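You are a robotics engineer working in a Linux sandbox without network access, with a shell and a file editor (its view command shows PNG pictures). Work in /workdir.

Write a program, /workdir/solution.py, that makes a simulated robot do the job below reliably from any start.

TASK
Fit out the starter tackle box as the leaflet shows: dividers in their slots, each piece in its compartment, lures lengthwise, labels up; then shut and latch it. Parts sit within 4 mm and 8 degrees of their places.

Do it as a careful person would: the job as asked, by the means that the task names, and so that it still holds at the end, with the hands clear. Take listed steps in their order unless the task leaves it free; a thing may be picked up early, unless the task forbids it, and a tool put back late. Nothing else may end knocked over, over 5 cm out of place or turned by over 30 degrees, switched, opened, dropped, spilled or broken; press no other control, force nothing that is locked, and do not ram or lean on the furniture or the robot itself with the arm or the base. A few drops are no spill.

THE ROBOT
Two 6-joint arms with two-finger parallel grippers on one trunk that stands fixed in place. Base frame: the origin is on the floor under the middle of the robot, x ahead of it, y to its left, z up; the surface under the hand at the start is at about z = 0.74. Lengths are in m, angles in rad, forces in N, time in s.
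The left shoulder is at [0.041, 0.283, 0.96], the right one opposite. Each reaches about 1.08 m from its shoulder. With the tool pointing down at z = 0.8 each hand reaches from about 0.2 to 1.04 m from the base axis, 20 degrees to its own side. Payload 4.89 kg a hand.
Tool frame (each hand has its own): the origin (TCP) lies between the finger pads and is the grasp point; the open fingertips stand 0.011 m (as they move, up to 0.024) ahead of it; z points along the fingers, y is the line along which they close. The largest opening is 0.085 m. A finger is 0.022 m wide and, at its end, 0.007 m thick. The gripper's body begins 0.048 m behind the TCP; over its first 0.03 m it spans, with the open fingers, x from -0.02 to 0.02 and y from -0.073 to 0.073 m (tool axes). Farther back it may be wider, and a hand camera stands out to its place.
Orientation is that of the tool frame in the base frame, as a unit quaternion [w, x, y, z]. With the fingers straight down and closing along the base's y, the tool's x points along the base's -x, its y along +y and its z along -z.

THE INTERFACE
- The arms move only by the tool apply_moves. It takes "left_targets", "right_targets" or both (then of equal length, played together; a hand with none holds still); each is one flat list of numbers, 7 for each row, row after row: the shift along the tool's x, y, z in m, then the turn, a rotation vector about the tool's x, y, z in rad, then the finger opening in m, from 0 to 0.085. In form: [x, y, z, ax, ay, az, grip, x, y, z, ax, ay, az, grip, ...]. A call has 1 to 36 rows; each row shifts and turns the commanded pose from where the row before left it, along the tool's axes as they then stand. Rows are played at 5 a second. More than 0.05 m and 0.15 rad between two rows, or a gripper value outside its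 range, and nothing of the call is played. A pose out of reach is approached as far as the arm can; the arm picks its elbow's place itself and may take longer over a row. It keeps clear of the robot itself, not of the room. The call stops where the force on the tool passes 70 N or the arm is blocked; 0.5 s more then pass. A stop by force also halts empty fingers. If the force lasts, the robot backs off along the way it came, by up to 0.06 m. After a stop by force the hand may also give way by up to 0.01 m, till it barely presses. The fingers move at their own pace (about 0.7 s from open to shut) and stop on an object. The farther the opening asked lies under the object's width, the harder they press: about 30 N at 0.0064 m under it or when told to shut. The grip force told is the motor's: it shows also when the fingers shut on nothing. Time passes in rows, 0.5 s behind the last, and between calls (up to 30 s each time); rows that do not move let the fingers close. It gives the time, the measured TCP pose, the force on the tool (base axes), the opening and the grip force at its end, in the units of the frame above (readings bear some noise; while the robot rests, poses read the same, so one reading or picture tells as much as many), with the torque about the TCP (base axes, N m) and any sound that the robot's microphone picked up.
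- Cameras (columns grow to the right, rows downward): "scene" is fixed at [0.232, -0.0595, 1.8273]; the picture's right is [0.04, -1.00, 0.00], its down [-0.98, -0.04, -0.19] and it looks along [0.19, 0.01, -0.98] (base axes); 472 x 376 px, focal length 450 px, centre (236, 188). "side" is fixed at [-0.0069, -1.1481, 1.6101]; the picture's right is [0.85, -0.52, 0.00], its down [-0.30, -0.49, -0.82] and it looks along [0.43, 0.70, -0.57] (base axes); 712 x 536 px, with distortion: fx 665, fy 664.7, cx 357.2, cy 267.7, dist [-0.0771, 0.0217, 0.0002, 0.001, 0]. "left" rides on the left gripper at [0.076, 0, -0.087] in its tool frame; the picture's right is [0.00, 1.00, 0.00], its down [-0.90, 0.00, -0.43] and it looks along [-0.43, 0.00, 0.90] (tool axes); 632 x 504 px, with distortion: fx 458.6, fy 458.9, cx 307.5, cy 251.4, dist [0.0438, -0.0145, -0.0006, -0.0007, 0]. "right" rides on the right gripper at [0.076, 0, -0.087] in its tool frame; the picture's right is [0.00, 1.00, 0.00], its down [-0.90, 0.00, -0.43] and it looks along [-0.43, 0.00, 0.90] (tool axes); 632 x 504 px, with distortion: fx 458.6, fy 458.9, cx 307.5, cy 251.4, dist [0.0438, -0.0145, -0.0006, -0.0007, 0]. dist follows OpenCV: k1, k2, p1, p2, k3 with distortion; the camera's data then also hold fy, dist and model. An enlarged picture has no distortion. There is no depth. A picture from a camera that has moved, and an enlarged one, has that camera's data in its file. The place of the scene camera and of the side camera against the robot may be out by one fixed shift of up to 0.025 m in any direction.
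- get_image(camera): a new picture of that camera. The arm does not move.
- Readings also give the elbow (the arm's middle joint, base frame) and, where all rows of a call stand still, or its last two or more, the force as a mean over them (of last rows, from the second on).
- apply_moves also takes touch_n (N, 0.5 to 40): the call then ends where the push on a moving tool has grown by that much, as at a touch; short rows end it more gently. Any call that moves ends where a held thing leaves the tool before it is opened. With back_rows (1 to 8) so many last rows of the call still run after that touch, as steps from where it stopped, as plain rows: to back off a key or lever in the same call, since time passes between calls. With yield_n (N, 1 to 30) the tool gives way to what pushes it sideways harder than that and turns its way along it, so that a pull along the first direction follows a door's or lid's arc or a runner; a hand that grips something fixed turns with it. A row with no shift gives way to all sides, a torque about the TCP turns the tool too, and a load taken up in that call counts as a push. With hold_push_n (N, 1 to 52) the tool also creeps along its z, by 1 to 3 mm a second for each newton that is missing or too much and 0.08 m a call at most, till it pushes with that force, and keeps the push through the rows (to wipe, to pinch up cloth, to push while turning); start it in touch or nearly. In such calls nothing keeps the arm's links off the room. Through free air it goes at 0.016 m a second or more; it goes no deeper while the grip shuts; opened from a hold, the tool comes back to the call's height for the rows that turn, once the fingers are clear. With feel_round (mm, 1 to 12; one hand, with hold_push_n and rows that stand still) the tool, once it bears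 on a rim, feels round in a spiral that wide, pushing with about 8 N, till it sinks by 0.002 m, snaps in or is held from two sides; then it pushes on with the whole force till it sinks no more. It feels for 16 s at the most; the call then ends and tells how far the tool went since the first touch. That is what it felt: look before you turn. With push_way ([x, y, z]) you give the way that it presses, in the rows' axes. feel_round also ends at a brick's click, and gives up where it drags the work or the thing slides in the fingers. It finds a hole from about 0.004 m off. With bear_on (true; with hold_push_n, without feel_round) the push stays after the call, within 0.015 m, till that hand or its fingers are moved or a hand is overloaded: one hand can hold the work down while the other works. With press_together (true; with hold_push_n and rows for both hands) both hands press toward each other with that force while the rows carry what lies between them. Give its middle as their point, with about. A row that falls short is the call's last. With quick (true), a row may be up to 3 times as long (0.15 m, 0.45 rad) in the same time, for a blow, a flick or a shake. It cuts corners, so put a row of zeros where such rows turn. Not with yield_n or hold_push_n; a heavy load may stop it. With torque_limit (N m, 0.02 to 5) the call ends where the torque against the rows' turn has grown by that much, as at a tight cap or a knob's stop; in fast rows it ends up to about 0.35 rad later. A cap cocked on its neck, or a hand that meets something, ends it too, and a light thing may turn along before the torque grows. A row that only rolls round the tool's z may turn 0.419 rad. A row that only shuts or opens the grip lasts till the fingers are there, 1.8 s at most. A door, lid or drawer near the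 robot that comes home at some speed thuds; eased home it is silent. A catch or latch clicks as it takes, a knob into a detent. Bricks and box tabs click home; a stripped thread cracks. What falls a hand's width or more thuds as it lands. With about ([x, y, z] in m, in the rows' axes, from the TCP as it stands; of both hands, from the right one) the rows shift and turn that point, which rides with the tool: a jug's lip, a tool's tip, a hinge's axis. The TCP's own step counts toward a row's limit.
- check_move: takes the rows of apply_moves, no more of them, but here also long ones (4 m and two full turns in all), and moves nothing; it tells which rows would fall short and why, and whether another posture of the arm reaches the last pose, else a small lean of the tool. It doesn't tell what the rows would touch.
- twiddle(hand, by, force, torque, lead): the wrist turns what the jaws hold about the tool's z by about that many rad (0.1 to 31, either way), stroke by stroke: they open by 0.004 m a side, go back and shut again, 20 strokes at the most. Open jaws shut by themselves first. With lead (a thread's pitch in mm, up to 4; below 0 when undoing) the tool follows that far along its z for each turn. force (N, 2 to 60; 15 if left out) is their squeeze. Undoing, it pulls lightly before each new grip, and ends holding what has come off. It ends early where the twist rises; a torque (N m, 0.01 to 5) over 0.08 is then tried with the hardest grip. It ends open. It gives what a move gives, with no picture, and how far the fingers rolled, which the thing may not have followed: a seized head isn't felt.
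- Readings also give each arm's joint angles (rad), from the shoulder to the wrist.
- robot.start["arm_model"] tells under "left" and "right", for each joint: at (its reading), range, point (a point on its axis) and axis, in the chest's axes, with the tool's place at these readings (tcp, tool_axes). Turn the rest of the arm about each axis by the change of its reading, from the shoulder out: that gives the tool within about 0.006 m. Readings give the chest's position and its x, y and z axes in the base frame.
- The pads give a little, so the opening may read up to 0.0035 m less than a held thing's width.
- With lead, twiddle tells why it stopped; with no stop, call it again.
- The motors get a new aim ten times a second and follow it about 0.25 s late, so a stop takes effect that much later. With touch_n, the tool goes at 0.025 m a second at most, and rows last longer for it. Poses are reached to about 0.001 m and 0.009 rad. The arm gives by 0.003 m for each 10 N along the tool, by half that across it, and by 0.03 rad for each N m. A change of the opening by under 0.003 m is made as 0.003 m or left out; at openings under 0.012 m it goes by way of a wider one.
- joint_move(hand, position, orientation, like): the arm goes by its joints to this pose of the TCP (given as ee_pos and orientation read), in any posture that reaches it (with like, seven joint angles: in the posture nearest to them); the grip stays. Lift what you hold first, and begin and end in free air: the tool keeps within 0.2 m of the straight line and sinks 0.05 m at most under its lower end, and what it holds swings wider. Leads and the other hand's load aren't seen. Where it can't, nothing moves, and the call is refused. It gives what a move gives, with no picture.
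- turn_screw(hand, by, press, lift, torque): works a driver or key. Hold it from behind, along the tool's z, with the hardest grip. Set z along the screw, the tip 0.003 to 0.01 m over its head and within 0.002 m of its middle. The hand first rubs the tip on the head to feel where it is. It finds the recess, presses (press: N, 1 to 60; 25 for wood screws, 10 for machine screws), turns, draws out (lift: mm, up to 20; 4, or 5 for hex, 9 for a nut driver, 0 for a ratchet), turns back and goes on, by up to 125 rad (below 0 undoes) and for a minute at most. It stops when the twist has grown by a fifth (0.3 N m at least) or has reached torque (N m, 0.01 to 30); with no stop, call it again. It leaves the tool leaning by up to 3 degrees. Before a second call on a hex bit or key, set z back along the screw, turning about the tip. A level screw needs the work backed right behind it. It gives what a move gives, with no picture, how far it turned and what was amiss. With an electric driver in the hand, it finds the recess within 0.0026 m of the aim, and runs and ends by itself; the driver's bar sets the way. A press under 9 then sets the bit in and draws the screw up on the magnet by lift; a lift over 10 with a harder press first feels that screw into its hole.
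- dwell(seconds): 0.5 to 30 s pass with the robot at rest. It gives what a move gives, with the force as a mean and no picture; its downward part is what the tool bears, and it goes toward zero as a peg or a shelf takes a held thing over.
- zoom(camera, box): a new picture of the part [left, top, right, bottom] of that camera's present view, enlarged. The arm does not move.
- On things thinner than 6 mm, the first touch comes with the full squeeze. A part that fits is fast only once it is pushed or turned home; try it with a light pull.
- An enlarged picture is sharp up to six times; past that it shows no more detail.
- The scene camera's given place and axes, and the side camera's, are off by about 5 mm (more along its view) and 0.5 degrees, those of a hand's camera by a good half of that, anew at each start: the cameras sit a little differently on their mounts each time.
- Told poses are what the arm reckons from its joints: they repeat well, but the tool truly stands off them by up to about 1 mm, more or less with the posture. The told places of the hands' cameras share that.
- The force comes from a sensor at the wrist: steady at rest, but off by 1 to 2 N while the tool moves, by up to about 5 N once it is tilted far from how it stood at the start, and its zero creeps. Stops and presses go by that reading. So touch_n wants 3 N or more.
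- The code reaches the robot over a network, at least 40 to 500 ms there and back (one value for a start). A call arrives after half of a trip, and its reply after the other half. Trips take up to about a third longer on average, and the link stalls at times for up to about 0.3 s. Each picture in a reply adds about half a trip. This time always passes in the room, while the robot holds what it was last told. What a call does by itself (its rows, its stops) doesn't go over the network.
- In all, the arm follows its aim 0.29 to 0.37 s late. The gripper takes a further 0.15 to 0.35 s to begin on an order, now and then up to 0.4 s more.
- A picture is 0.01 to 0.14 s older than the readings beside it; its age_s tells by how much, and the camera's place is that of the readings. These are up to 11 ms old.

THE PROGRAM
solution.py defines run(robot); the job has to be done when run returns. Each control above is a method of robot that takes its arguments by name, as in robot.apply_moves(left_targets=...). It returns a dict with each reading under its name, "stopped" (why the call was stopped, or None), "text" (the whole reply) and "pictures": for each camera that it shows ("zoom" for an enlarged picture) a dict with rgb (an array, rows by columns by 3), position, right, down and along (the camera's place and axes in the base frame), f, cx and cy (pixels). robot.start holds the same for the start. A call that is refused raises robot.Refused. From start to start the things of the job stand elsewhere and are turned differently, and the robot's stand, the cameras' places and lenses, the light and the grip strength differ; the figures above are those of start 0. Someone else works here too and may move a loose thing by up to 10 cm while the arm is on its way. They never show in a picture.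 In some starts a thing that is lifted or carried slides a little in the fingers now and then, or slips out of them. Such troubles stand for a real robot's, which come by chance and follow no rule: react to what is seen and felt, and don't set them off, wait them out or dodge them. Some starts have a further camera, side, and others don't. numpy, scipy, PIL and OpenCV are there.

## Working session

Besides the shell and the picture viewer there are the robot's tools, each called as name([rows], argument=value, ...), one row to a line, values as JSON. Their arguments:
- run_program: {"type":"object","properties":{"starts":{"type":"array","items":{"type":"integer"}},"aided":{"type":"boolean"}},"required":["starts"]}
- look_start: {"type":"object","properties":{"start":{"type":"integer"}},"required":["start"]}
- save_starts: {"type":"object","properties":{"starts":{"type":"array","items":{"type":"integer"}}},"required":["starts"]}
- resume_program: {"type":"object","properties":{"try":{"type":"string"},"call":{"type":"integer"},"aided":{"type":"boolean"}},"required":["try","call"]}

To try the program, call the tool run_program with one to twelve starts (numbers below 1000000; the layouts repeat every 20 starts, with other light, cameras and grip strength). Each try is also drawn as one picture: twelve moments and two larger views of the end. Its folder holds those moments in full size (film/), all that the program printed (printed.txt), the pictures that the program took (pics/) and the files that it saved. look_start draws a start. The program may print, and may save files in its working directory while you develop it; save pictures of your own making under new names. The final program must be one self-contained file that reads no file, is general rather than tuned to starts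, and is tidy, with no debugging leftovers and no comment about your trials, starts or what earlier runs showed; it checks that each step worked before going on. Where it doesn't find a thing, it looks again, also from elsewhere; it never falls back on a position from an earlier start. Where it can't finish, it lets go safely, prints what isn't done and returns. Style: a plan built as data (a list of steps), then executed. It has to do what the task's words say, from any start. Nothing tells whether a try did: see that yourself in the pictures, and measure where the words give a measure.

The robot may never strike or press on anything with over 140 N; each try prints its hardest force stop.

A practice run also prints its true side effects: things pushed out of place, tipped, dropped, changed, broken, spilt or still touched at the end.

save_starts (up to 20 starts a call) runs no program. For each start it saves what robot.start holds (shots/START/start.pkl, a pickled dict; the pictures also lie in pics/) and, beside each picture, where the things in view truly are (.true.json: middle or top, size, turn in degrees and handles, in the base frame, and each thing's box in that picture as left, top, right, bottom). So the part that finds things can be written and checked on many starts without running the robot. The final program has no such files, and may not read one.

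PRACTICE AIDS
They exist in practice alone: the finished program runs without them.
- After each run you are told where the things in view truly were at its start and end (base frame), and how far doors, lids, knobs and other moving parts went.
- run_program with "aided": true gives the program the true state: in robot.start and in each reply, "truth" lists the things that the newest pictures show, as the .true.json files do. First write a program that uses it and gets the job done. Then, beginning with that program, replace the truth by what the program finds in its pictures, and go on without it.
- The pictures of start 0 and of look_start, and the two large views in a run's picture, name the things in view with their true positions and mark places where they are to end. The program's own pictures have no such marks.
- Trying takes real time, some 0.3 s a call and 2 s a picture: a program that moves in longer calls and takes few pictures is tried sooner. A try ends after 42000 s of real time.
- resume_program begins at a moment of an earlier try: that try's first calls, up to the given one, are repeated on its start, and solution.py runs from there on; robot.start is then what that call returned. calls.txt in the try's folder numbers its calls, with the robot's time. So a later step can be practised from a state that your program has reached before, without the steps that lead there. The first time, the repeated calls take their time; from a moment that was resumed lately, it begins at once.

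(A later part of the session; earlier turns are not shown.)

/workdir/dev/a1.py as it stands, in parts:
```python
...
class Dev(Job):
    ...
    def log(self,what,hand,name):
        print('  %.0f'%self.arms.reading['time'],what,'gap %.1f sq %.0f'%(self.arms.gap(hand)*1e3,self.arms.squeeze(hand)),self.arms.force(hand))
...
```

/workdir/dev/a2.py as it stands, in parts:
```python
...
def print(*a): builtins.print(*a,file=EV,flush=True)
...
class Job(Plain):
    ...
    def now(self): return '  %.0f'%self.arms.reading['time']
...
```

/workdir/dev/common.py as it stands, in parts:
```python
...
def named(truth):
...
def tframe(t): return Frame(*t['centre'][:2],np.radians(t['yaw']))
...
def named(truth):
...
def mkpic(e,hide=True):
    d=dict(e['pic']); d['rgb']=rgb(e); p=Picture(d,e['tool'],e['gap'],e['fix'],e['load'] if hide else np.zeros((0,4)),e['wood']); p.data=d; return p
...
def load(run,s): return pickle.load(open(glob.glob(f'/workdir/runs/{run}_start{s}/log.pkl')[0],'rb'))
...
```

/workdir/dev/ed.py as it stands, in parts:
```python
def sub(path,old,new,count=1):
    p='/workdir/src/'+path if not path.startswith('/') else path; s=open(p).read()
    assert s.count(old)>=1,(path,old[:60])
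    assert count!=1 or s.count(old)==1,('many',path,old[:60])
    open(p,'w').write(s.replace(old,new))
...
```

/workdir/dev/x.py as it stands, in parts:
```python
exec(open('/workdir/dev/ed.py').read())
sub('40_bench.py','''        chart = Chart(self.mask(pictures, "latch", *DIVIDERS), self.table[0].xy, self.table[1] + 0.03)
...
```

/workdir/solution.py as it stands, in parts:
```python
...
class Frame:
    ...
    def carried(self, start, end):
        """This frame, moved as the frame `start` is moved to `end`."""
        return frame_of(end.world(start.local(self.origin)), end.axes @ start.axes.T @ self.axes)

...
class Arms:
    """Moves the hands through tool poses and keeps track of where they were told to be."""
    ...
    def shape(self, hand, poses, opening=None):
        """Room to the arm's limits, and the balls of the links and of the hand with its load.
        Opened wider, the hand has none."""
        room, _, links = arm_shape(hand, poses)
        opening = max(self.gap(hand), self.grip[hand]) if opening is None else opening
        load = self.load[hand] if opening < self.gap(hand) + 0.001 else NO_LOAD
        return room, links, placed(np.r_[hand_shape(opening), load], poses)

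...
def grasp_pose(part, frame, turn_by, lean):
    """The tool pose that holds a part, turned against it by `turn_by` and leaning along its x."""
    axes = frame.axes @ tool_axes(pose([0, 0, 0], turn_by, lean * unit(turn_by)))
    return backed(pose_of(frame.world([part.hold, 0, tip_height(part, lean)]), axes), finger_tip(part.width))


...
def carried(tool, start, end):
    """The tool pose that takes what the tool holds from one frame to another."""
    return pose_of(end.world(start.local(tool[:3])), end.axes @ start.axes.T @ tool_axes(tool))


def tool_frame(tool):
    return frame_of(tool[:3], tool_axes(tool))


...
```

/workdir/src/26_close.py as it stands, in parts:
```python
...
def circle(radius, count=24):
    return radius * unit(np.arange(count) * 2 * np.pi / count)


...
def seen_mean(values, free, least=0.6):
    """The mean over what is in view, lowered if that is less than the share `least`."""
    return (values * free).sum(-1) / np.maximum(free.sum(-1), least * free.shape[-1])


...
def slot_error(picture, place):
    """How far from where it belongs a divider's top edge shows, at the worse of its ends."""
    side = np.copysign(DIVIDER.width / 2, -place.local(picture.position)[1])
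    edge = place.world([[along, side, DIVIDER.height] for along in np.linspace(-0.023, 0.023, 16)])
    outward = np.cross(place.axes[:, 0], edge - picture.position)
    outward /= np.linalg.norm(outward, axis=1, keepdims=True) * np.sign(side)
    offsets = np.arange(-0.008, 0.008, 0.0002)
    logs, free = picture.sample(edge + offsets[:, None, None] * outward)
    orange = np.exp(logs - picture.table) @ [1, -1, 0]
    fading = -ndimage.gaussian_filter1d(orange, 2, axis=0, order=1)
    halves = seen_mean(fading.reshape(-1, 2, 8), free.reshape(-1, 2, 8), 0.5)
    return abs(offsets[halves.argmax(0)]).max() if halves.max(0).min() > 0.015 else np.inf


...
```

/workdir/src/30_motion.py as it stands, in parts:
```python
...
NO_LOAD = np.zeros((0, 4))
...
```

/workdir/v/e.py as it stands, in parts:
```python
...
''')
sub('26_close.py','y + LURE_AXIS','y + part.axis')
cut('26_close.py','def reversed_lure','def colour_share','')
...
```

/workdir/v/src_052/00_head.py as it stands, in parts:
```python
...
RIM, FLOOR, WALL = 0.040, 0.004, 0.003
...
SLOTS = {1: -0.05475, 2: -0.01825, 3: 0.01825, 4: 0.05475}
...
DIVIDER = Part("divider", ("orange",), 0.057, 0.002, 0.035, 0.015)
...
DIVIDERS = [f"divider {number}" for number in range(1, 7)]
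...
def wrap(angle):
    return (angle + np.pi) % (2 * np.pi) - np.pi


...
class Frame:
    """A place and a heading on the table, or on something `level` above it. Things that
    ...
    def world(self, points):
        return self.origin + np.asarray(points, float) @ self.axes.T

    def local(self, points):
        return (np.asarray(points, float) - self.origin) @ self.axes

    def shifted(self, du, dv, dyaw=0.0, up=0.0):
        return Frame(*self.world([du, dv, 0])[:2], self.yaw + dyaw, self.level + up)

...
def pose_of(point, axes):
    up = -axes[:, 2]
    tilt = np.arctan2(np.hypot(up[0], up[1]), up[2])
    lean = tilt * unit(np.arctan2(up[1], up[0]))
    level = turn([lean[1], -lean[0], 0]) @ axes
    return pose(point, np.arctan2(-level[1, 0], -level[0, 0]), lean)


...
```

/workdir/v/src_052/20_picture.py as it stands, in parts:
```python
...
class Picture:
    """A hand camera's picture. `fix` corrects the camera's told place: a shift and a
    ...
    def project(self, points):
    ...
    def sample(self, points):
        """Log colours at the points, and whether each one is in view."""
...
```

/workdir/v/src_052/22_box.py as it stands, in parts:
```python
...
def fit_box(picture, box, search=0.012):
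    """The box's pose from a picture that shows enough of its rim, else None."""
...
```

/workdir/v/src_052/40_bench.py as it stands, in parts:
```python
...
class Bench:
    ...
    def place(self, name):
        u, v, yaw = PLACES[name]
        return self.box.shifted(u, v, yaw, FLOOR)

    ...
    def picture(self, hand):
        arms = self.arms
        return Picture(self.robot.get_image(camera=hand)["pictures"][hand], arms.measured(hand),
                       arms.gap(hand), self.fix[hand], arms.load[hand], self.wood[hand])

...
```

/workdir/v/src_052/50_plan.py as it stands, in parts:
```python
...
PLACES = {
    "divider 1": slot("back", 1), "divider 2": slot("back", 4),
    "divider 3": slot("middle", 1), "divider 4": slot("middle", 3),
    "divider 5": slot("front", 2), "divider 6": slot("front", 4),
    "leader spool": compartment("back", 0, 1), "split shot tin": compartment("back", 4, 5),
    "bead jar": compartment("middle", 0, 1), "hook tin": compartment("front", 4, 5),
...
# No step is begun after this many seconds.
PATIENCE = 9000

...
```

```bash
cd /workdir; cut -c1-190 $(ls -d runs/057*)/events.txt
```

```text
908 > stow divider 3
  929 all divider 3 [-0.2 -0.6  3.2] tilt 81 true 77 box [-36.8  -0.8  18.2] plate
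  929 pick right plate 2 lean 0  room 7.0
  956 lift divider 3 True 0.4 N
  959 set aside
  986 all divider 3 [-0.4  0.4  0. ] tilt 90 true 90 box [ -81.1 -187.5    1. ] plate
stow divider 3: the divider 3 has to be taken up anew
  986 pick right plate 0 lean 0  room 20.0
  1008 lift divider 3 True 1.0 N
  1012 hand over
  held: before [-1. -0.  0.] after [ 0.3 -0.5  1.2] turn [-0.6 -0.  -0.1]
  inhand [-2.  -0.7 26.4] tilt 135 tool 45
  1038 BOX True 2.3 check_box
  1048 STOP stopped in row 2 (left hand): it sank and bears again, or is held from two sides; the commanded pose is now th
  1053 BOX True 3.1 check_box
  1061 touch 0.4
The box is fitted out, shut and latched.
```

```bash
cd /workdir && cat runs/053_start339/printed.txt; ls runs/053_start339/pics | grep png | sed -n '30,75p' | tr '\n' ' '; sed -n 1,110p src/20_picture.py; cat runs/053_start339/pics/278_*.json
```

```text
stow divider 6: the divider 6 does not stand in its slot
stow divider 6: the divider 6 does not stand in its slot
stow divider 6: the fingers missed the divider 6
stow divider 6: the divider 6 has to be taken up anew
stow divider 6: the divider 6 does not go into its place
stow divider 6: the divider 6 does not go into its place
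stow divider 6: the divider 6 does not stand in its slot
stow divider 6: the divider 6 does not stand in its slot
stow divider 6: the fingers missed the divider 6
stow divider 6: the divider 6 has to be taken up anew
stow divider 6: the divider 6 does not go into its place
The box is fitted out, shut and latched.
088_left.png 103_left.png 111_left.png 119_left.png 122_right.png 127_right.png 129_left.png 143_left.png 152_left.png 160_left.png 164_right.png 168_right.png 171_left.png 184_left.png 193_left.png 200_left.png 204_right.png 208_right.png 210_left.png 224_left.png 231_left.png 239_left.png 242_right.png 246_right.png 249_left.png 262_left.png 270_left.png 278_left.png 280_left.png 282_left.png 284_left.png 287_left.png 289_left.png 291_left.png 293_left.png 295_left.png 297_left.png 299_left.png 302_left.png 304_left.png 306_left.png 308_left.png 310_left.png 313_left.png 315_left.png 317_left.png # ---------------------------------------------------------------- pictures

class Picture:
    """A hand camera's picture. `fix` corrects the camera's told place: a shift and a
    turn in its own axes. The hand itself and what it holds are masked out; `hides`
    may be set to a function that tells which other points are out of sight."""

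    def __init__(self, data, tool, opening, fix, load, table):
        self.tool, self.hides = tool, None
        self.told = np.array(data["position"]), np.c_[data["right"], data["down"], data["along"]]
        self.lens = np.array(data.get("dist", np.zeros(5)), float)
        self.focal = np.array([data["f"], data.get("fy", data["f"])])
        self.middle = np.array([data["cx"], data["cy"]])
        self.logs = np.log(cv2.GaussianBlur(data["rgb"].astype(np.float32), (0, 0), 0.7) + 6)
        self.correct(np.zeros(6))
        self.free = np.ones(self.logs.shape[:2], np.float32)
        self.hide(np.r_[finger_outline(opening), load])
        self.correct(fix)
        self.balance(table)

    def balance(self, usual):
        self.table = table_colour(self.logs[::4, ::4][self.free[::4, ::4] > 0], usual)

    def correct(self, fix):
        self.position = self.told[0] + self.told[1] @ fix[:3]
        self.axes = self.told[1] @ turn(fix[3:])

    def hide(self, balls):
        for ball in placed(balls, self.tool[None])[0]:
            depth = (ball[:3] - self.position) @ self.axes[:, 2]
            if depth > 0.03:
                u, v = self.project(ball[:3])
                radius = 1.15 * self.focal[0] * ball[3] / depth
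                cv2.circle(self.free, (int(u), int(v)), int(radius) + 2, 0, -1)

    def cover(self, block, margin):
        """Masks out what a block hides."""
        lattice = np.array(list(product(np.linspace(-1, 1, 9), repeat=3)))
        points = block.centre + (lattice * (block.half + margin)) @ block.axes.T
        points = points[(points - self.position) @ self.axes[:, 2] > 0.02]
        if len(points):
            hull = cv2.convexHull(np.round(self.project(points)).astype(np.int32))
            cv2.fillConvexPoly(self.free, hull, 0)

    def project(self, points):
        seen = (np.asarray(points) - self.position) @ self.axes
        x, y = np.moveaxis(seen[..., :2] / np.maximum(seen[..., 2:], 1e-3), -1, 0)
        k1, k2, p1, p2, k3 = self.lens
        r = np.minimum(x * x + y * y, 1.5)
        gain = 1 + r * (k1 + r * (k2 + r * k3))
        bent = np.stack([x * gain + 2 * p1 * x * y + p2 * (r + 2 * x * x),
                         y * gain + 2 * p2 * x * y + p1 * (r + 2 * y * y)], -1)
        return self.middle + self.focal * bent

    def rays(self, pixels):
        matrix = np.array([[self.focal[0], 0, self.middle[0]], [0, self.focal[1], self.middle[1]],
                           [0, 0, 1]])
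        flat = cv2.undistortPoints(np.array(pixels, float).reshape(-1, 1, 2), matrix, self.lens)
        return np.c_[flat[:, 0], np.ones(len(flat))] @ self.axes.T

    def slide(self, points, z):
        """Where the lines of sight through the points cross the level z."""
        sight = np.asarray(points) - self.position
        return self.position + sight * ((z - self.position[2]) / sight[..., 2])[..., None]

    def sample(self, points):
        """Log colours at the points, and whether each one is in view."""
        pixels = self.project(points).astype(np.float32)
        shape = pixels.shape[:-1]
        pixels = np.resize(pixels, (-(-pixels.size // 1024), 512, 2))
        colours = cv2.remap(self.logs, pixels, None, cv2.INTER_LINEAR, borderMode=cv2.BORDER_REPLICATE)
        free = cv2.remap(self.free, pixels, None, cv2.INTER_LINEAR)
        count = int(np.prod(shape))
        free = free.ravel()[:count].reshape(shape) > 0.99
        return (colours.reshape(-1, 3)[:count].reshape(*shape, 3),
                free & ~self.hides(self, points) if self.hides else free)

    def tint_of(self, logs):
        logs = logs - self.table
        return -np.diff(logs, axis=-1) - NEUTRAL, logs.mean(-1)

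    def tints(self, points):
        """Tint and lightness at the points, and whether each one is in view."""
        logs, free = self.sample(points)
        return *self.tint_of(logs), free

    def tones(self, points):
        """Hue, saturation and lightness at the points, and whether each one is in view."""
        tint, light, free = self.tints(points)
        return tones_of(tint, light), free


def tones_of(tint, light):
    a, b = np.moveaxis(tint, -1, 0)
    return np.degrees(np.arctan2(b, a)), np.hypot(a, b), light


def table_colour(logs, usual=None):
    """The log colour of the wood among the pixels; `usual` is how it looked before."""
    tint, light = -np.diff(logs, axis=1), logs.mean(1)
    warm, yellow = tint.T
    if usual is None:
        wood = (warm + yellow > 0.4) & (warm > 0.1) & (warm < 0.5) & (yellow < 0.8)
    else:
        wood = np.linalg.norm(tint + np.diff(usual), axis=1) < 0.09
    wood &= light > np.percentile(light, 95) - 0.7
    if wood.mean() < 0.08:
        return np.median(logs, 0) if usual is None else usual
    return np.median(logs[wood], 0)

{"position": [0.797, -0.1095, 0.9897], "right": [0.5833, -0.8123, 0.0029], "down": [-0.7164, -0.5128, 0.4731], "along": [-0.3827, -0.278, -0.881], "f": 458.6, "cx": 307.5, "cy": 251.4, "fy": 458.9, "dist": [0.0438, -0.0145, -0.0006, -0.0007, 0], "model": "radial", "age_s": 0.033}
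```

```bash
cd /workdir && cat > /tmp/w3.py <<'E'
exec(open('/workdir/dev/common.py').read())
import json
L=load('054',339); e=[e for e in L if e['hand']=='left' and e['time']>800][0]
box=Frame(*e['box']); ims=[]
np.set_printoptions(precision=3)
def mk(n):
    d=json.load(open(f'/workdir/runs/053_start339/pics/{n}_left.json')); d['rgb']=cv2.imread(f'/workdir/runs/053_start339/pics/{n}_left.png')[...,::-1].copy()
    A=np.c_[d['right'],d['down'],d['along']]@np.linalg.inv(np.c_[[0,1,0],[-.9,0,-.43],[-.43,0,.9]]); U,_,V=np.linalg.svd(A); A=U@V
    tool=pose_of(np.array(d['position'])-A@[.076,0,-.087],A)
    return Picture(d,tool,.085,e['fix'],NO_LOAD,e['wood']),d
for n in (278,280):
    p,d=mk(n)
    b=fit_box(p,box,.03) or box
    for r in (.012,.005): b=fit_box(p,b,r) or b
    u,v,y=PLACES['divider 6']; pl=b.shifted(u,v,y,FLOOR); print(n,b.xy,slot_error(p,pl))
    side = np.copysign(DIVIDER.width / 2, -pl.local(p.position)[1])
    edge = pl.world([[along, side, DIVIDER.height] for along in np.linspace(-0.023, 0.023, 16)])
    outward = np.cross(pl.axes[:, 0], edge - p.position); outward /= np.linalg.norm(outward, axis=1, keepdims=True) * np.sign(side)
    offsets = np.arange(-0.008, 0.008, 0.0008); logs, free = p.sample(edge + offsets[:, None, None] * outward)
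    o=np.exp(logs - p.table) @ [1, -1, 0]; print(o[:,:8].mean(1)); print(o[:,8:].mean(1))
    c=p.project(edge.mean(0)).astype(int); r=d['rgb'].copy(); im=cv2.resize(r[c[1]-70:c[1]+70,c[0]-100:c[0]+100],None,fx=4,fy=4,interpolation=cv2.INTER_CUBIC)
    for q in p.project(edge): cv2.circle(im,tuple(((q-c+[100,70]+.5)*4).astype(int).tolist()),2,(0,255,255),-1)
    ims.append(im)
cv2.imwrite('/tmp/end.png',np.hstack(ims)[...,::-1])
E
python /tmp/w3.py
```

```text
278 [ 0.677 -0.1  ] inf
[0.088 0.103 0.12  0.135 0.151 0.163 0.147 0.099 0.076 0.072 0.085 0.076 0.047 0.029 0.019 0.014 0.01  0.007 0.005 0.003]
[ 0.113  0.129  0.142  0.153  0.164  0.181  0.201  0.196  0.185  0.155  0.101  0.035 -0.003 -0.014 -0.019 -0.021 -0.022 -0.024 -0.025 -0.025]
280 [ 0.677 -0.1  ] inf
[ 0.192  0.203  0.216  0.227  0.241  0.258  0.277  0.298  0.288  0.245  0.203  0.162  0.111  0.05   0.019  0.009  0.002 -0.001 -0.003 -0.005]
[ 0.225  0.235  0.244  0.251  0.258  0.267  0.279  0.297  0.312  0.3    0.257  0.173  0.063 -0.022 -0.052 -0.058 -0.061 -0.063 -0.064 -0.066]
```

View /tmp/end.png

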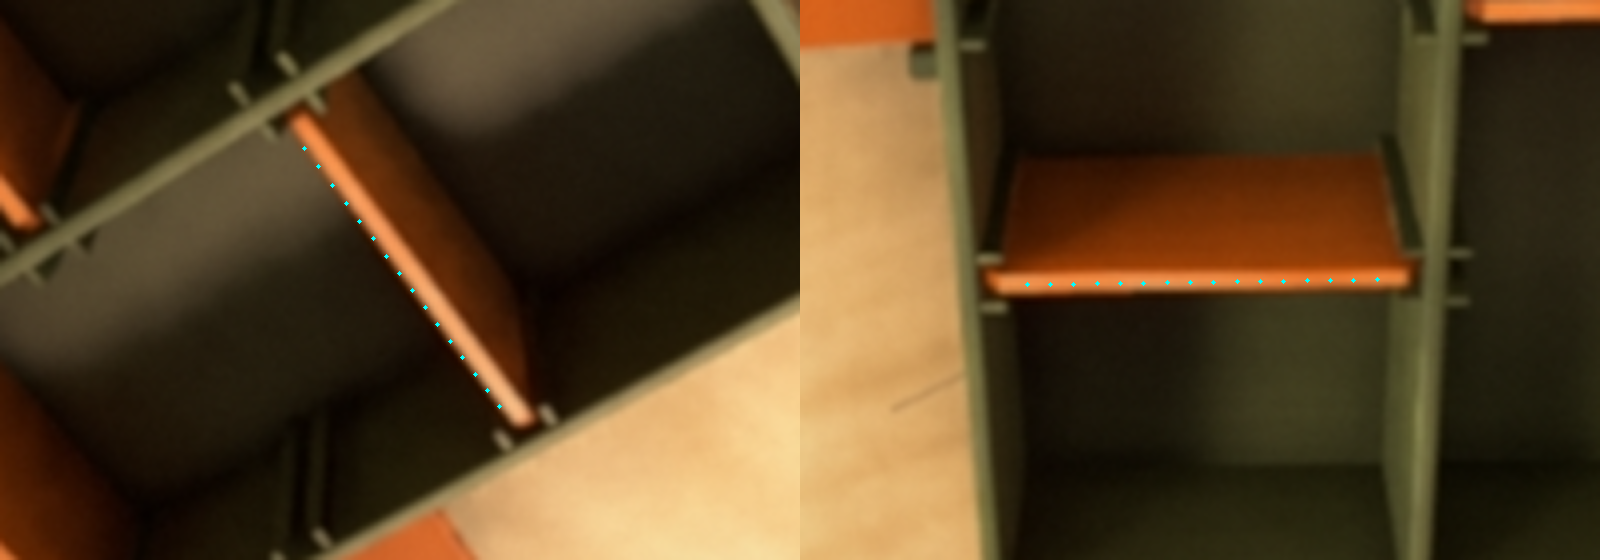

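```bash
cd /workdir && cat > dev/slots.py <<'E'
exec(open('/workdir/dev/common.py').read())
import os
def collect():
    out=[]
    for f in sorted(glob.glob('/workdir/runs/0[345]*_start*/log.pkl')):
        run,s=f.split('/')[-2].split('_start')
        try: L=pickle.load(open(f,'rb'))
        except Exception: continue
        for i,a in enumerate(L[:-1]):
            if a['name']=='shows_in_slot' and L[i+1]['box']:
                T=named(a['truth'])
                if 'box' not in T: continue
                B=tframe(T['box']); D=[t for t in a['truth'] if t['name']=='divider']
                # which place is looked at
                axis=a['pic']['along']; box=Frame(*L[i+1]['box'])
                def off(n):
                    q=box.shifted(*PLACES[n],FLOOR).world([0,0,.035])-a['pic']['position']; return np.linalg.norm(np.cross(q,axis))
                n=min(DIVIDERS,key=off)
                d=min(D,key=lambda t:np.linalg.norm(B.local(t['centre'])[:2]-PLACES[n][:2])); err=B.local(d['centre'])-[*PLACES[n][:2],.0215]
                out.append(dict(run=run,s=int(s),e=a,box=box.xy.tolist()+[box.yaw],n=n,err=err*1e3,tilt=d['tilt'],yaw=np.degrees(wrap(2*(np.radians(d['yaw'])-B.yaw))/2)))
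    return out
if not os.path.exists('/workdir/dev/slots.pkl'): pickle.dump(collect(),open('/workdir/dev/slots.pkl','wb'))
S=pickle.load(open('/workdir/dev/slots.pkl','rb'))
def se(picture, place, w, sig=2):
    side = np.copysign(DIVIDER.width / 2, -place.local(picture.position)[1])
    edge = place.world([[along, side, DIVIDER.height] for along in np.linspace(-0.023, 0.023, 16)])
    outward = np.cross(place.axes[:, 0], edge - picture.position)
    outward /= np.linalg.norm(outward, axis=1, keepdims=True) * np.sign(side)
    offsets = np.arange(-0.008, 0.008, 0.0002)
    logs, free = picture.sample(edge + offsets[:, None, None] * outward)
    orange = np.exp(logs - picture.table) @ w
    fading = -ndimage.gaussian_filter1d(orange, sig, axis=0, order=1)
    halves = seen_mean(fading.reshape(-1, 2, 8), free.reshape(-1, 2, 8), 0.5)
    return abs(offsets[halves.argmax(0)]).max()*1e3, halves.max(0).min()*1e3
E
cat > /tmp/w4.py <<'E'
exec(open('/workdir/dev/slots.py').read())
W=[[1,-1,0],[1,-.5,-.5],[1,-.8,0],[1,-.6,0],[1,-.4,-.4],[1,-.3,-.3]]
good=np.array([np.linalg.norm(x['err'])<2.5 and x['tilt']%179<3 and abs(x['yaw'])<3 for x in S]); print(len(S),good.sum())
R=[];E=[]
for x in S:
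    p=mkpic(x['e']); box=Frame(*x['box']); pl=box.shifted(*PLACES[x['n']],FLOOR)
    R.append([se(p,pl,w) for w in W])
    # an empty slot in the same channel, and the same divider judged from 4.5 mm aside
    u,v,y=PLACES[x['n']]; u2=[s for s in SLOTS.values() if abs(abs(s-u)-.0365)<.001][0]
    E.append([se(p,box.shifted(u2,v,y,FLOOR),w) for w in W])
R=np.array(R);E=np.array(E)
for k,w in enumerate(W):
    print(w,'err',np.percentile(R[good,k,0],[50,90,99,100]),'>2.2:',(R[good,k,0]>=2.2).sum(),'q',np.percentile(R[good,k,1],[0,1,5,50]),'| empty q',np.percentile(E[:,k,1],[50,95,99,100]))
for i in np.where(~good)[0]: x=S[i]; print(x['run'],x['s'],x['n'],x['err'],x['tilt'],round(x['yaw']),R[i].ravel().round(1))
exec(open('/tmp/w3.py').read().split('for n in (278')[0].split('\n',1)[1])
for n in (278,280):
    p,d=mk(n); b=fit_box(p,box,.03) or box
    for r in (.012,.005): b=fit_box(p,b,r) or b
    print(n,np.array([se(p,b.shifted(*PLACES['divider 6'],FLOOR),w) for w in W]).ravel().round(1))
E
python /tmp/w4.py
```

```text
267 265
[1, -1, 0] err [0.8 1.6 2.2 2.6] >2.2: 4 q [12.61 15.85 18.8  32.69] | empty q [0.33 1.02 3.2  3.53]
[1, -0.5, -0.5] err [0.8  1.6  2.27 2.8 ] >2.2: 4 q [15.44 21.62 26.7  41.19] | empty q [0.42 1.25 4.69 5.49]
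[1, -0.8, 0] err [0.6 1.2 1.6 1.6] >2.2: 0 q [16.63 22.37 30.52 46.07] | empty q [0.38 1.48 4.04 4.3 ]
[1, -0.6, 0] err [0.6 1.2 1.6 1.6] >2.2: 0 q [31.42 36.81 45.9  59.8 ] | empty q [0.56 2.82 5.25 5.79]
[1, -0.4, -0.4] err [0.6 1.4 1.6 1.6] >2.2: 0 q [19.63 22.98 32.17 52.45] | empty q [0.39 1.53 5.   5.69]
[1, -0.3, -0.3] err [0.6 1.2 1.6 1.6] >2.2: 0 q [29.92 36.18 45.67 63.63] | empty q [0.5  2.57 5.94 6.74]
051 281 divider 1 [-0.48 -0.62  2.5 ] 0 0 [ 3.  23.8  3.  33.6  2.8 33.6  2.8 44.1  2.8 41.   2.8 49.7]
051 281 divider 1 [-0.48 -0.62  2.5 ] 0 0 [ 1.2 43.4  1.2 63.8  1.2 62.5  1.2 77.8  1.2 75.7  1.2 87.7]
278 [ 2.8 10.6  2.8 18.8  0.  16.2  0.2 33.7  0.8 13.9  0.2 29.2]
280 [ 1.8 14.8  2.  20.3  1.2 28.   1.  43.4  1.4 29.7  1.2 44. ]
```

```bash
cd /workdir && python - <<'E'
exec(open('dev/ed.py').read())
sub('26_close.py','''    orange = np.exp(logs - picture.table) @ [1, -1, 0]
    fading = -ndimage.gaussian_filter1d(orange, 2, axis=0''','''    # Lightness counts too, because the edge may glare.
    orange = np.exp(logs - picture.table) @ [1, -0.6, 0]
    fading = -ndimage.gaussian_filter1d(orange, 2, axis=0''')
sub('50_plan.py','PATIENCE = 9000','PATIENCE = 5000')
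E
cat > dev/r6.py <<'E'
_sd=Job.sight_divider
def _sight(self,picture,turn_by):
    _sd(self,picture,turn_by); place=self.place(self.grasp.name)
    held=place.carried(tool_frame(grasp_pose(DIVIDER,place,turn_by,self.grasp.lean)),tool_frame(picture.tool))
    D=[t for t in self.raw if t['name']=='divider']; t=min(D,key=lambda t:np.linalg.norm(t['centre']-held.origin))
    print(self.now(),'SIGHT %.1f'%(-self.load.shape.hold*1e3),'true',(held.local(t['centre'])-[0,0,.0175])*1e3,t['tilt'])
Job.sight_divider=_sight
_fi=Arms.feel_in
def _feel(self,hand):
    t=self.reading['time']; ok=_fi(self,hand); print('  FEEL',ok,'%.1f s'%(self.reading['time']-t)); return ok
Arms.feel_in=_feel
E
echo 'PLAN[4:]=[]; PATIENCE=1500' > dev/r7.py
cat src/*.py dev/a2.py dev/r6.py dev/r7.py > solution.py; python dev/lint.py
```

```text
unused []
no attr set()
long [] lines 2703
```

run_program(starts=[339,349,331,341,262,265,274,286,295,343], aided=true)

```text
start 339: the program ran to its end; ended at 496 s after 242 calls; force stops 0; side effects: none; picture: runs/058_start339/film.png
truly, at the start (base frame, m): starter tackle box middle [0.677, -0.099, 0.76], turned -21.0 degrees; divider middle [0.658, 0.24, 0.762], turned -86.0 degrees; divider middle [0.66, 0.206, 0.762], turned -86.0 degrees; divider middle [0.663, 0.172, 0.762], turned -86.0 degrees; divider middle [0.665, 0.139, 0.762], turned -86.0 degrees; divider middle [0.668, 0.105, 0.762], turned -86.0 degrees; divider middle [0.671, 0.071, 0.762], turned -86.0 degrees; leader spool middle [0.469, -0.036, 0.749], turned -151.0 degrees; popper middle [0.431, -0.199, 0.749], turned 76.0 degrees; split shot tin middle [0.458, 0.154, 0.75], turned -27.0 degrees; bead jar middle [0.516, 0.292, 0.754], turned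 -58.0 degrees; bobber middle [0.677, -0.483, 0.756], turned -50.0 degrees; crankbait middle [0.462, -0.1, 0.748], turned -8.0 degrees; crankbait middle [0.544, -0.418, 0.748], turned 167.0 degrees; cannonball sinker middle [0.619, -0.366, 0.753], turned 8.0 degrees; hook tin middle [0.812, 0.271, 0.75], turned 164.0 degrees
truly, at the end (base frame, m): starter tackle box middle [0.679, -0.112, 0.76], turned -20.0 degrees; divider middle [0.648, -0.036, 0.761], turned -20.0 degrees; divider middle [0.752, -0.073, 0.761], turned -20.0 degrees; divider middle [0.628, -0.093, 0.761], turned -20.0 degrees; divider middle [0.696, -0.119, 0.761], turned -20.0 degrees; divider middle [0.641, -0.163, 0.761], turned -20.0 degrees; divider middle [0.71, -0.188, 0.761], turned -20.0 degrees; leader spool middle [0.469, -0.036, 0.749], turned -151.0 degrees; popper middle [0.431, -0.199, 0.749], turned 76.0 degrees; split shot tin middle [0.458, 0.154, 0.75], turned -27.0 degrees; bead jar middle [0.516, 0.292, 0.754], turned -58.0 degrees; bobber middle [0.677, -0.483, 0.756], turned -50.0 degrees; crankbait middle [0.462, -0.1, 0.748], turned -8.0 degrees; crankbait middle [0.544, -0.418, 0.748], turned 167.0 degrees; cannonball sinker middle [0.619, -0.366, 0.753], turned 8.0 degrees; hook tin middle [0.812, 0.271, 0.75], turned 164.0 degrees

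start 349: the program ran to its end; ended at 325 s after 198 calls; force stops 0; side effects: none; picture: runs/058_start349/film.png
truly, at the start (base frame, m): starter tackle box middle [0.553, -0.103, 0.76], turned 63.0 degrees; divider middle [0.67, 0.251, 0.762], turned -68.0 degrees; divider middle [0.683, 0.22, 0.762], turned -68.0 degrees; divider middle [0.696, 0.188, 0.762], turned -68.0 degrees; divider middle [0.708, 0.157, 0.762], turned -68.0 degrees; divider middle [0.721, 0.125, 0.762], turned -68.0 degrees; divider middle [0.734, 0.094, 0.762], turned -68.0 degrees; leader spool middle [0.464, 0.223, 0.749], turned 125.0 degrees; popper middle [0.405, -0.389, 0.749], turned -81.0 degrees; split shot tin middle [0.544, 0.175, 0.75], turned 144.0 degrees; bead jar middle [0.494, 0.089, 0.754], turned -70.0 degrees; bobber middle [0.431, -0.282, 0.756], turned 37.0 degrees; crankbait middle [0.481, -0.4, 0.748], turned 86.0 degrees; crankbait middle [0.431, -0.483, 0.748], turned 168.0 degrees; cannonball sinker middle [0.714, -0.46, 0.753], turned -6.0 degrees; hook tin middle [0.549, 0.287, 0.75], turned -43.0 degrees
truly, at the end (base frame, m): starter tackle box middle [0.552, -0.104, 0.76], turned 63.0 degrees; divider middle [0.473, -0.125, 0.761], turned -117.0 degrees; divider middle [0.523, -0.028, 0.761], turned -117.0 degrees; divider middle [0.528, -0.153, 0.761], turned -117.0 degrees; divider middle [0.561, -0.088, 0.761], turned -117.0 degrees; divider middle [0.599, -0.149, 0.761], turned -117.0 degrees; divider middle [0.632, -0.083, 0.761], turned -117.0 degrees; leader spool middle [0.464, 0.223, 0.749], turned 125.0 degrees; popper middle [0.405, -0.389, 0.749], turned -81.0 degrees; split shot tin middle [0.544,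 0.175, 0.75], turned 144.0 degrees; bead jar middle [0.494, 0.089, 0.754], turned -70.0 degrees; bobber middle [0.431, -0.282, 0.756], turned 37.0 degrees; crankbait middle [0.481, -0.4, 0.748], turned 86.0 degrees; crankbait middle [0.431, -0.483, 0.748], turned 168.0 degrees; cannonball sinker middle [0.714, -0.46, 0.753], turned -6.0 degrees; hook tin middle [0.549, 0.287, 0.75], turned -43.0 degrees

start 331: the program ran to its end; ended at 312 s after 188 calls; force stops 0; side effects: none; picture: runs/058_start331/film.png
truly, at the start (base frame, m): starter tackle box middle [0.67, -0.047, 0.76], turned -108.0 degrees; divider middle [0.732, 0.353, 0.762], turned -99.0 degrees; divider middle [0.726, 0.319, 0.762], turned -99.0 degrees; divider middle [0.721, 0.286, 0.762], turned -99.0 degrees; divider middle [0.715, 0.252, 0.762], turned -99.0 degrees; divider middle [0.71, 0.219, 0.762], turned -99.0 degrees; divider middle [0.704, 0.185, 0.762], turned -99.0 degrees; leader spool middle [0.95, 0.263, 0.749], turned 123.0 degrees; popper middle [0.543, -0.254, 0.749], turned -86.0 degrees; split shot tin middle [0.61, 0.319, 0.75], turned -12.0 degrees; bead jar middle [0.483, 0.129, 0.754], turned 79.0 degrees; bobber middle [0.66, -0.385, 0.756], turned 149.0 degrees; crankbait middle [0.555, -0.403, 0.748], turned -92.0 degrees; crankbait middle [0.858, -0.283, 0.748], turned 105.0 degrees; cannonball sinker middle [0.682, -0.258, 0.753], turned 165.0 degrees; hook tin middle [0.564, 0.408, 0.75], turned -51.0 degrees
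truly, at the end (base frame, m): starter tackle box middle [0.669, -0.043, 0.76], turned -109.0 degrees; divider middle [0.745, -0.011, 0.761], turned -109.0 degrees; divider middle [0.71, -0.115, 0.761], turned -109.0 degrees; divider middle [0.687, 0.009, 0.761], turned -109.0 degrees; divider middle [0.663, -0.06, 0.761], turned -109.0 degrees; divider middle [0.618, -0.007, 0.761], turned -109.0 degrees; divider middle [0.593, -0.076, 0.761], turned -109.0 degrees; leader spool middle [0.95, 0.263, 0.749], turned 123.0 degrees; popper middle [0.543, -0.254, 0.749], turned -86.0 degrees; split shot tin middle [0.61, 0.319, 0.75], turned -12.0 degrees; bead jar middle [0.483, 0.129, 0.754], turned 79.0 degrees; bobber middle [0.66, -0.385, 0.756], turned 149.0 degrees; crankbait middle [0.555, -0.403, 0.748], turned -92.0 degrees; crankbait middle [0.858, -0.283, 0.748], turned 105.0 degrees; cannonball sinker middle [0.682, -0.258, 0.753], turned 165.0 degrees; hook tin middle [0.564, 0.408, 0.75], turned -51.0 degrees

start 341: the program ran to its end; ended at 514 s after 241 calls; force stops 0; side effects: none; picture: runs/058_start341/film.png
truly, at the start (base frame, m): starter tackle box middle [0.661, -0.011, 0.76], turned 4.0 degrees; divider middle [0.554, 0.315, 0.762], turned -58.0 degrees; divider middle [0.572, 0.286, 0.762], turned -58.0 degrees; divider middle [0.59, 0.257, 0.762], turned -58.0 degrees; divider middle [0.608, 0.229, 0.762], turned -58.0 degrees; divider middle [0.626, 0.2, 0.762], turned -58.0 degrees; divider middle [0.644, 0.171, 0.762], turned -58.0 degrees; leader spool middle [0.5, 0.013, 0.749], turned 80.0 degrees; popper middle [0.391, -0.331, 0.749], turned 132.0 degrees; split shot tin middle [0.377, 0.075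, 0.75], turned -130.0 degrees; bead jar middle [0.322, 0.194, 0.754], turned 3.0 degrees; bobber middle [0.624, -0.285, 0.756], turned 32.0 degrees; crankbait middle [0.394, -0.024, 0.748], turned 174.0 degrees; crankbait middle [0.492, -0.069, 0.748], turned -112.0 degrees; cannonball sinker middle [0.528, -0.387, 0.753], turned 5.0 degrees; hook tin middle [0.427, 0.2, 0.75], turned 143.0 degrees
truly, at the end (base frame, m): starter tackle box middle [0.664, -0.015, 0.76], turned 5.0 degrees; divider middle [0.603, 0.041, 0.761], turned 5.0 degrees; divider middle [0.713, 0.051, 0.761], turned 5.0 degrees; divider middle [0.609, -0.021, 0.761], turned -174.0 degrees; divider middle [0.682, -0.014, 0.761], turned -174.0 degrees; divider middle [0.652, -0.078, 0.761], turned -175.0 degrees; divider middle [0.724, -0.071, 0.761], turned -174.0 degrees; leader spool middle [0.5, 0.013, 0.749], turned 80.0 degrees; popper middle [0.391, -0.331, 0.749], turned 132.0 degrees; split shot tin middle [0.377, 0.075, 0.75], turned -130.0 degrees; bead jar middle [0.322, 0.194, 0.754], turned 3.0 degrees; bobber middle [0.624, -0.285, 0.756], turned 32.0 degrees; crankbait middle [0.394, -0.024, 0.748], turned 174.0 degrees; crankbait middle [0.492, -0.069, 0.748], turned -112.0 degrees; cannonball sinker middle [0.528, -0.387, 0.753], turned 5.0 degrees; hook tin middle [0.427, 0.2, 0.75], turned 143.0 degrees

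start 262: the program ran to its end; ended at 370 s after 187 calls; force stops 0; side effects: none; picture: runs/058_start262/film.png
truly, at the start (base frame, m): starter tackle box middle [0.63, -0.043, 0.76], turned 149.0 degrees; divider middle [0.607, 0.323, 0.762], turned -67.0 degrees; divider middle [0.62, 0.292, 0.762], turned -67.0 degrees; divider middle [0.633, 0.26, 0.762], turned -67.0 degrees; divider middle [0.646, 0.229, 0.762], turned -67.0 degrees; divider middle [0.659, 0.198, 0.762], turned -67.0 degrees; divider middle [0.673, 0.166, 0.762], turned -67.0 degrees; leader spool middle [0.505, 0.289, 0.749], turned 148.0 degrees; popper middle [0.424, -0.368, 0.749], turned 89.0 degrees; split shot tin middle [0.476, 0.15, 0.75], turned 20.0 degrees; bead jar middle [0.439, -0.015, 0.754], turned 52.0 degrees; bobber middle [0.623, -0.246, 0.756], turned -64.0 degrees; crankbait middle [0.792, -0.301, 0.748], turned 79.0 degrees; crankbait middle [0.622, -0.455, 0.748], turned -119.0 degrees; cannonball sinker middle [0.502, -0.281, 0.753], turned -169.0 degrees; hook tin middle [0.858, 0.213, 0.75], turned 55.0 degrees
truly, at the end (base frame, m): starter tackle box middle [0.633, -0.044, 0.76], turned 149.0 degrees; divider middle [0.648, -0.124, 0.761], turned -31.0 degrees; divider middle [0.554, -0.068, 0.761], turned -32.0 degrees; divider middle [0.679, -0.073, 0.761], turned -32.0 degrees; divider middle [0.617, -0.035, 0.761], turned -31.0 degrees; divider middle [0.68, -0.002, 0.761], turned -31.0 degrees; divider middle [0.618, 0.037, 0.761], turned -32.0 degrees; leader spool middle [0.505, 0.289, 0.749], turned 148.0 degrees; popper middle [0.424, -0.368, 0.749], turned 89.0 degrees; split shot tin middle [0.476, 0.15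, 0.75], turned 20.0 degrees; bead jar middle [0.439, -0.015, 0.754], turned 52.0 degrees; bobber middle [0.623, -0.246, 0.756], turned -64.0 degrees; crankbait middle [0.792, -0.301, 0.748], turned 79.0 degrees; crankbait middle [0.622, -0.455, 0.748], turned -119.0 degrees; cannonball sinker middle [0.502, -0.281, 0.753], turned -169.0 degrees; hook tin middle [0.858, 0.213, 0.75], turned 55.0 degrees

start 265: the program ran to its end; ended at 484 s after 222 calls; force stops 0; side effects: none; picture: runs/058_start265/film.png
truly, at the start (base frame, m): starter tackle box middle [0.642, -0.098, 0.76], turned -12.0 degrees; divider middle [0.737, 0.278, 0.762], turned -103.0 degrees; divider middle [0.73, 0.245, 0.762], turned -103.0 degrees; divider middle [0.723, 0.212, 0.762], turned -103.0 degrees; divider middle [0.715, 0.179, 0.762], turned -103.0 degrees; divider middle [0.708, 0.146, 0.762], turned -103.0 degrees; divider middle [0.7, 0.113, 0.762], turned -103.0 degrees; leader spool middle [0.536, 0.136, 0.749], turned -53.0 degrees; popper middle [0.583, -0.492, 0.749], turned -174.0 degrees; split shot tin middle [0.44, -0.094, 0.75], turned -163.0 degrees; bead jar middle [0.583, 0.257, 0.754], turned -77.0 degrees; bobber middle [0.446, -0.206, 0.756], turned 24.0 degrees; crankbait middle [0.538, -0.307, 0.748], turned 56.0 degrees; crankbait middle [0.451, -0.308, 0.748], turned 76.0 degrees; cannonball sinker middle [0.809, -0.303, 0.753], turned 47.0 degrees; hook tin middle [0.429, 0.123, 0.75], turned -112.0 degrees
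truly, at the end (base frame, m): starter tackle box middle [0.639, -0.102, 0.76], turned -12.0 degrees; divider middle [0.599, -0.03, 0.761], turned 168.0 degrees; divider middle [0.706, -0.054, 0.761], turned 168.0 degrees; divider middle [0.586, -0.091, 0.761], turned 168.0 degrees; divider middle [0.657, -0.105, 0.761], turned -12.0 degrees; divider middle [0.609, -0.158, 0.761], turned -12.0 degrees; divider middle [0.681, -0.174, 0.762], turned -12.0 degrees; leader spool middle [0.536, 0.136, 0.749], turned -53.0 degrees; popper middle [0.583, -0.492, 0.749], turned -174.0 degrees; split shot tin middle [0.44, -0.094, 0.75], turned -163.0 degrees; bead jar middle [0.583, 0.257, 0.754], turned -77.0 degrees; bobber middle [0.446, -0.206, 0.756], turned 24.0 degrees; crankbait middle [0.538, -0.307, 0.748], turned 56.0 degrees; crankbait middle [0.451, -0.308, 0.748], turned 76.0 degrees; cannonball sinker middle [0.809, -0.303, 0.753], turned 47.0 degrees; hook tin middle [0.429, 0.123, 0.75], turned -112.0 degrees

start 274: the program ran to its end; ended at 501 s after 225 calls; force stops 0; side effects: none; picture: runs/058_start274/film.png
truly, at the start (base frame, m): starter tackle box middle [0.554, -0.03, 0.76], turned -13.0 degrees; divider middle [0.611, 0.336, 0.762], turned -75.0 degrees; divider middle [0.62, 0.304, 0.762], turned -75.0 degrees; divider middle [0.629, 0.271, 0.762], turned -75.0 degrees; divider middle [0.638, 0.238, 0.762], turned -75.0 degrees; divider middle [0.646, 0.205, 0.762], turned -75.0 degrees; divider middle [0.655, 0.172, 0.762], turned -75.0 degrees; leader spool middle [0.44, 0.144, 0.749], turned 33.0 degrees; popper middle [0.485, -0.296, 0.749], turned 61.0 degrees; split shot tin middle [0.537, 0.477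, 0.75], turned 57.0 degrees; bead jar middle [0.428, 0.351, 0.754], turned 40.0 degrees; bobber middle [0.555, -0.31, 0.756], turned -76.0 degrees; crankbait middle [0.749, -0.253, 0.748], turned -81.0 degrees; crankbait middle [0.457, -0.444, 0.748], turned -141.0 degrees; cannonball sinker middle [0.398, -0.208, 0.753], turned -40.0 degrees; hook tin middle [0.513, 0.292, 0.75], turned 41.0 degrees
truly, at the end (base frame, m): starter tackle box middle [0.555, -0.032, 0.76], turned -12.0 degrees; divider middle [0.514, 0.04, 0.761], turned -12.0 degrees; divider middle [0.622, 0.015, 0.761], turned -13.0 degrees; divider middle [0.501, -0.021, 0.761], turned -12.0 degrees; divider middle [0.572, -0.036, 0.761], turned -12.0 degrees; divider middle [0.524, -0.088, 0.761], turned -12.0 degrees; divider middle [0.596, -0.103, 0.761], turned -12.0 degrees; leader spool middle [0.44, 0.144, 0.749], turned 33.0 degrees; popper middle [0.485, -0.296, 0.749], turned 61.0 degrees; split shot tin middle [0.537, 0.477, 0.75], turned 57.0 degrees; bead jar middle [0.428, 0.351, 0.754], turned 40.0 degrees; bobber middle [0.555, -0.31, 0.756], turned -76.0 degrees; crankbait middle [0.749, -0.253, 0.748], turned -81.0 degrees; crankbait middle [0.457, -0.444, 0.748], turned -141.0 degrees; cannonball sinker middle [0.398, -0.208, 0.753], turned -40.0 degrees; hook tin middle [0.513, 0.292, 0.75], turned 41.0 degrees

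start 286: the program ran to its end; ended at 458 s after 222 calls; force stops 0; side effects: none; picture: runs/058_start286/film.png
truly, at the start (base frame, m): starter tackle box middle [0.516, -0.012, 0.76], turned 17.0 degrees; divider middle [0.594, 0.352, 0.762], turned -94.0 degrees; divider middle [0.592, 0.318, 0.762], turned -94.0 degrees; divider middle [0.59, 0.284, 0.762], turned -94.0 degrees; divider middle [0.588, 0.25, 0.762], turned -94.0 degrees; divider middle [0.586, 0.216, 0.762], turned -94.0 degrees; divider middle [0.584, 0.182, 0.762], turned -94.0 degrees; leader spool middle [0.425, 0.318, 0.749], turned 143.0 degrees; popper middle [0.432, -0.244, 0.749], turned 97.0 degrees; split shot tin middle [0.326, 0.099, 0.75], turned 137.0 degrees; bead jar middle [0.448, 0.169, 0.754], turned -31.0 degrees; bobber middle [0.696, -0.138, 0.756], turned -173.0 degrees; crankbait middle [0.675, -0.291, 0.748], turned 41.0 degrees; crankbait middle [0.341, -0.003, 0.748], turned -106.0 degrees; cannonball sinker middle [0.324, -0.216, 0.753], turned -46.0 degrees; hook tin middle [0.74, 0.112, 0.75], turned 159.0 degrees
truly, at the end (base frame, m): starter tackle box middle [0.515, -0.013, 0.76], turned 17.0 degrees; divider middle [0.444, 0.029, 0.761], turned -163.0 degrees; divider middle [0.549, 0.062, 0.761], turned -163.0 degrees; divider middle [0.462, -0.029, 0.761], turned -163.0 degrees; divider middle [0.532, -0.008, 0.761], turned -163.0 degrees; divider middle [0.515, -0.077, 0.761], turned -163.0 degrees; divider middle [0.586, -0.055, 0.761], turned -163.0 degrees; leader spool middle [0.425, 0.318, 0.749], turned 143.0 degrees; popper middle [0.432, -0.244, 0.749], turned 97.0 degrees; split shot tin middle [0.326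, 0.099, 0.75], turned 137.0 degrees; bead jar middle [0.448, 0.169, 0.754], turned -31.0 degrees; bobber middle [0.696, -0.138, 0.756], turned -173.0 degrees; crankbait middle [0.675, -0.291, 0.748], turned 41.0 degrees; crankbait middle [0.341, -0.003, 0.748], turned -106.0 degrees; cannonball sinker middle [0.324, -0.216, 0.753], turned -46.0 degrees; hook tin middle [0.74, 0.112, 0.75], turned 159.0 degrees

start 295: the program ran to its end; ended at 512 s after 244 calls; force stops 0; side effects: none; picture: runs/058_start295/film.png
truly, at the start (base frame, m): starter tackle box middle [0.741, -0.045, 0.76], turned 2.0 degrees; divider middle [0.65, 0.272, 0.762], turned -87.0 degrees; divider middle [0.652, 0.238, 0.762], turned -87.0 degrees; divider middle [0.653, 0.204, 0.762], turned -87.0 degrees; divider middle [0.655, 0.17, 0.762], turned -87.0 degrees; divider middle [0.657, 0.136, 0.762], turned -87.0 degrees; divider middle [0.658, 0.102, 0.762], turned -87.0 degrees; leader spool middle [0.48, 0.226, 0.749], turned -76.0 degrees; popper middle [0.594, -0.483, 0.749], turned 120.0 degrees; split shot tin middle [0.911, 0.077, 0.75], turned 31.0 degrees; bead jar middle [0.458, 0.313, 0.754], turned -103.0 degrees; bobber middle [0.649, -0.232, 0.756], turned -49.0 degrees; crankbait middle [0.572, -0.14, 0.748], turned -125.0 degrees; crankbait middle [0.47, -0.288, 0.748], turned -62.0 degrees; cannonball sinker middle [0.49, -0.217, 0.753], turned 14.0 degrees; hook tin middle [0.804, 0.208, 0.75], turned -113.0 degrees
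truly, at the end (base frame, m): starter tackle box middle [0.742, -0.055, 0.76], turned 2.0 degrees; divider middle [0.685, 0.004, 0.761], turned 2.0 degrees; divider middle [0.794, 0.008, 0.761], turned -178.0 degrees; divider middle [0.687, -0.057, 0.761], turned -178.0 degrees; divider middle [0.76, -0.055, 0.761], turned -178.0 degrees; divider middle [0.727, -0.117, 0.761], turned -178.0 degrees; divider middle [0.799, -0.113, 0.761], turned 2.0 degrees; leader spool middle [0.48, 0.226, 0.749], turned -76.0 degrees; popper middle [0.594, -0.483, 0.749], turned 120.0 degrees; split shot tin middle [0.911, 0.077, 0.75], turned 31.0 degrees; bead jar middle [0.458, 0.313, 0.754], turned -103.0 degrees; bobber middle [0.649, -0.232, 0.756], turned -49.0 degrees; crankbait middle [0.572, -0.14, 0.748], turned -125.0 degrees; crankbait middle [0.47, -0.288, 0.748], turned -62.0 degrees; cannonball sinker middle [0.49, -0.217, 0.753], turned 14.0 degrees; hook tin middle [0.804, 0.208, 0.75], turned -113.0 degrees

start 343: the program ran to its end; ended at 414 s after 191 calls; force stops 0; side effects: none; picture: runs/058_start343/film.png
truly, at the start (base frame, m): starter tackle box middle [0.584, -0.101, 0.76], turned -139.0 degrees; divider middle [0.697, 0.253, 0.762], turned -89.0 degrees; divider middle [0.698, 0.219, 0.762], turned -89.0 degrees; divider middle [0.699, 0.185, 0.762], turned -89.0 degrees; divider middle [0.699, 0.151, 0.762], turned -89.0 degrees; divider middle [0.7, 0.117, 0.762], turned -89.0 degrees; divider middle [0.701, 0.083, 0.762], turned -89.0 degrees; leader spool middle [0.795, 0.177, 0.749], turned 86.0 degrees; popper middle [0.566, -0.285, 0.749], turned 173.0 degrees; split shot tin middle [0.695, 0.314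, 0.75], turned 168.0 degrees; bead jar middle [0.531, 0.283, 0.754], turned -19.0 degrees; bobber middle [0.799, -0.016, 0.756], turned -32.0 degrees; crankbait middle [0.701, -0.535, 0.748], turned -73.0 degrees; crankbait middle [0.498, -0.391, 0.748], turned 54.0 degrees; cannonball sinker middle [0.431, -0.37, 0.753], turned -168.0 degrees; hook tin middle [0.511, 0.143, 0.75], turned -140.0 degrees
truly, at the end (base frame, m): starter tackle box middle [0.585, -0.103, 0.76], turned -139.0 degrees; divider middle [0.667, -0.113, 0.761], turned -139.0 degrees; divider middle [0.584, -0.185, 0.761], turned -139.0 degrees; divider middle [0.627, -0.067, 0.761], turned -139.0 degrees; divider middle [0.572, -0.115, 0.761], turned -139.0 degrees; divider middle [0.559, -0.046, 0.761], turned -139.0 degrees; divider middle [0.504, -0.094, 0.761], turned -139.0 degrees; leader spool middle [0.795, 0.177, 0.749], turned 86.0 degrees; popper middle [0.566, -0.285, 0.749], turned 173.0 degrees; split shot tin middle [0.695, 0.314, 0.75], turned 168.0 degrees; bead jar middle [0.531, 0.283, 0.754], turned -19.0 degrees; bobber middle [0.799, -0.016, 0.756], turned -32.0 degrees; crankbait middle [0.701, -0.535, 0.748], turned -73.0 degrees; crankbait middle [0.498, -0.391, 0.748], turned 54.0 degrees; cannonball sinker middle [0.431, -0.37, 0.753], turned -168.0 degrees; hook tin middle [0.511, 0.143, 0.75], turned -140.0 degrees
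```

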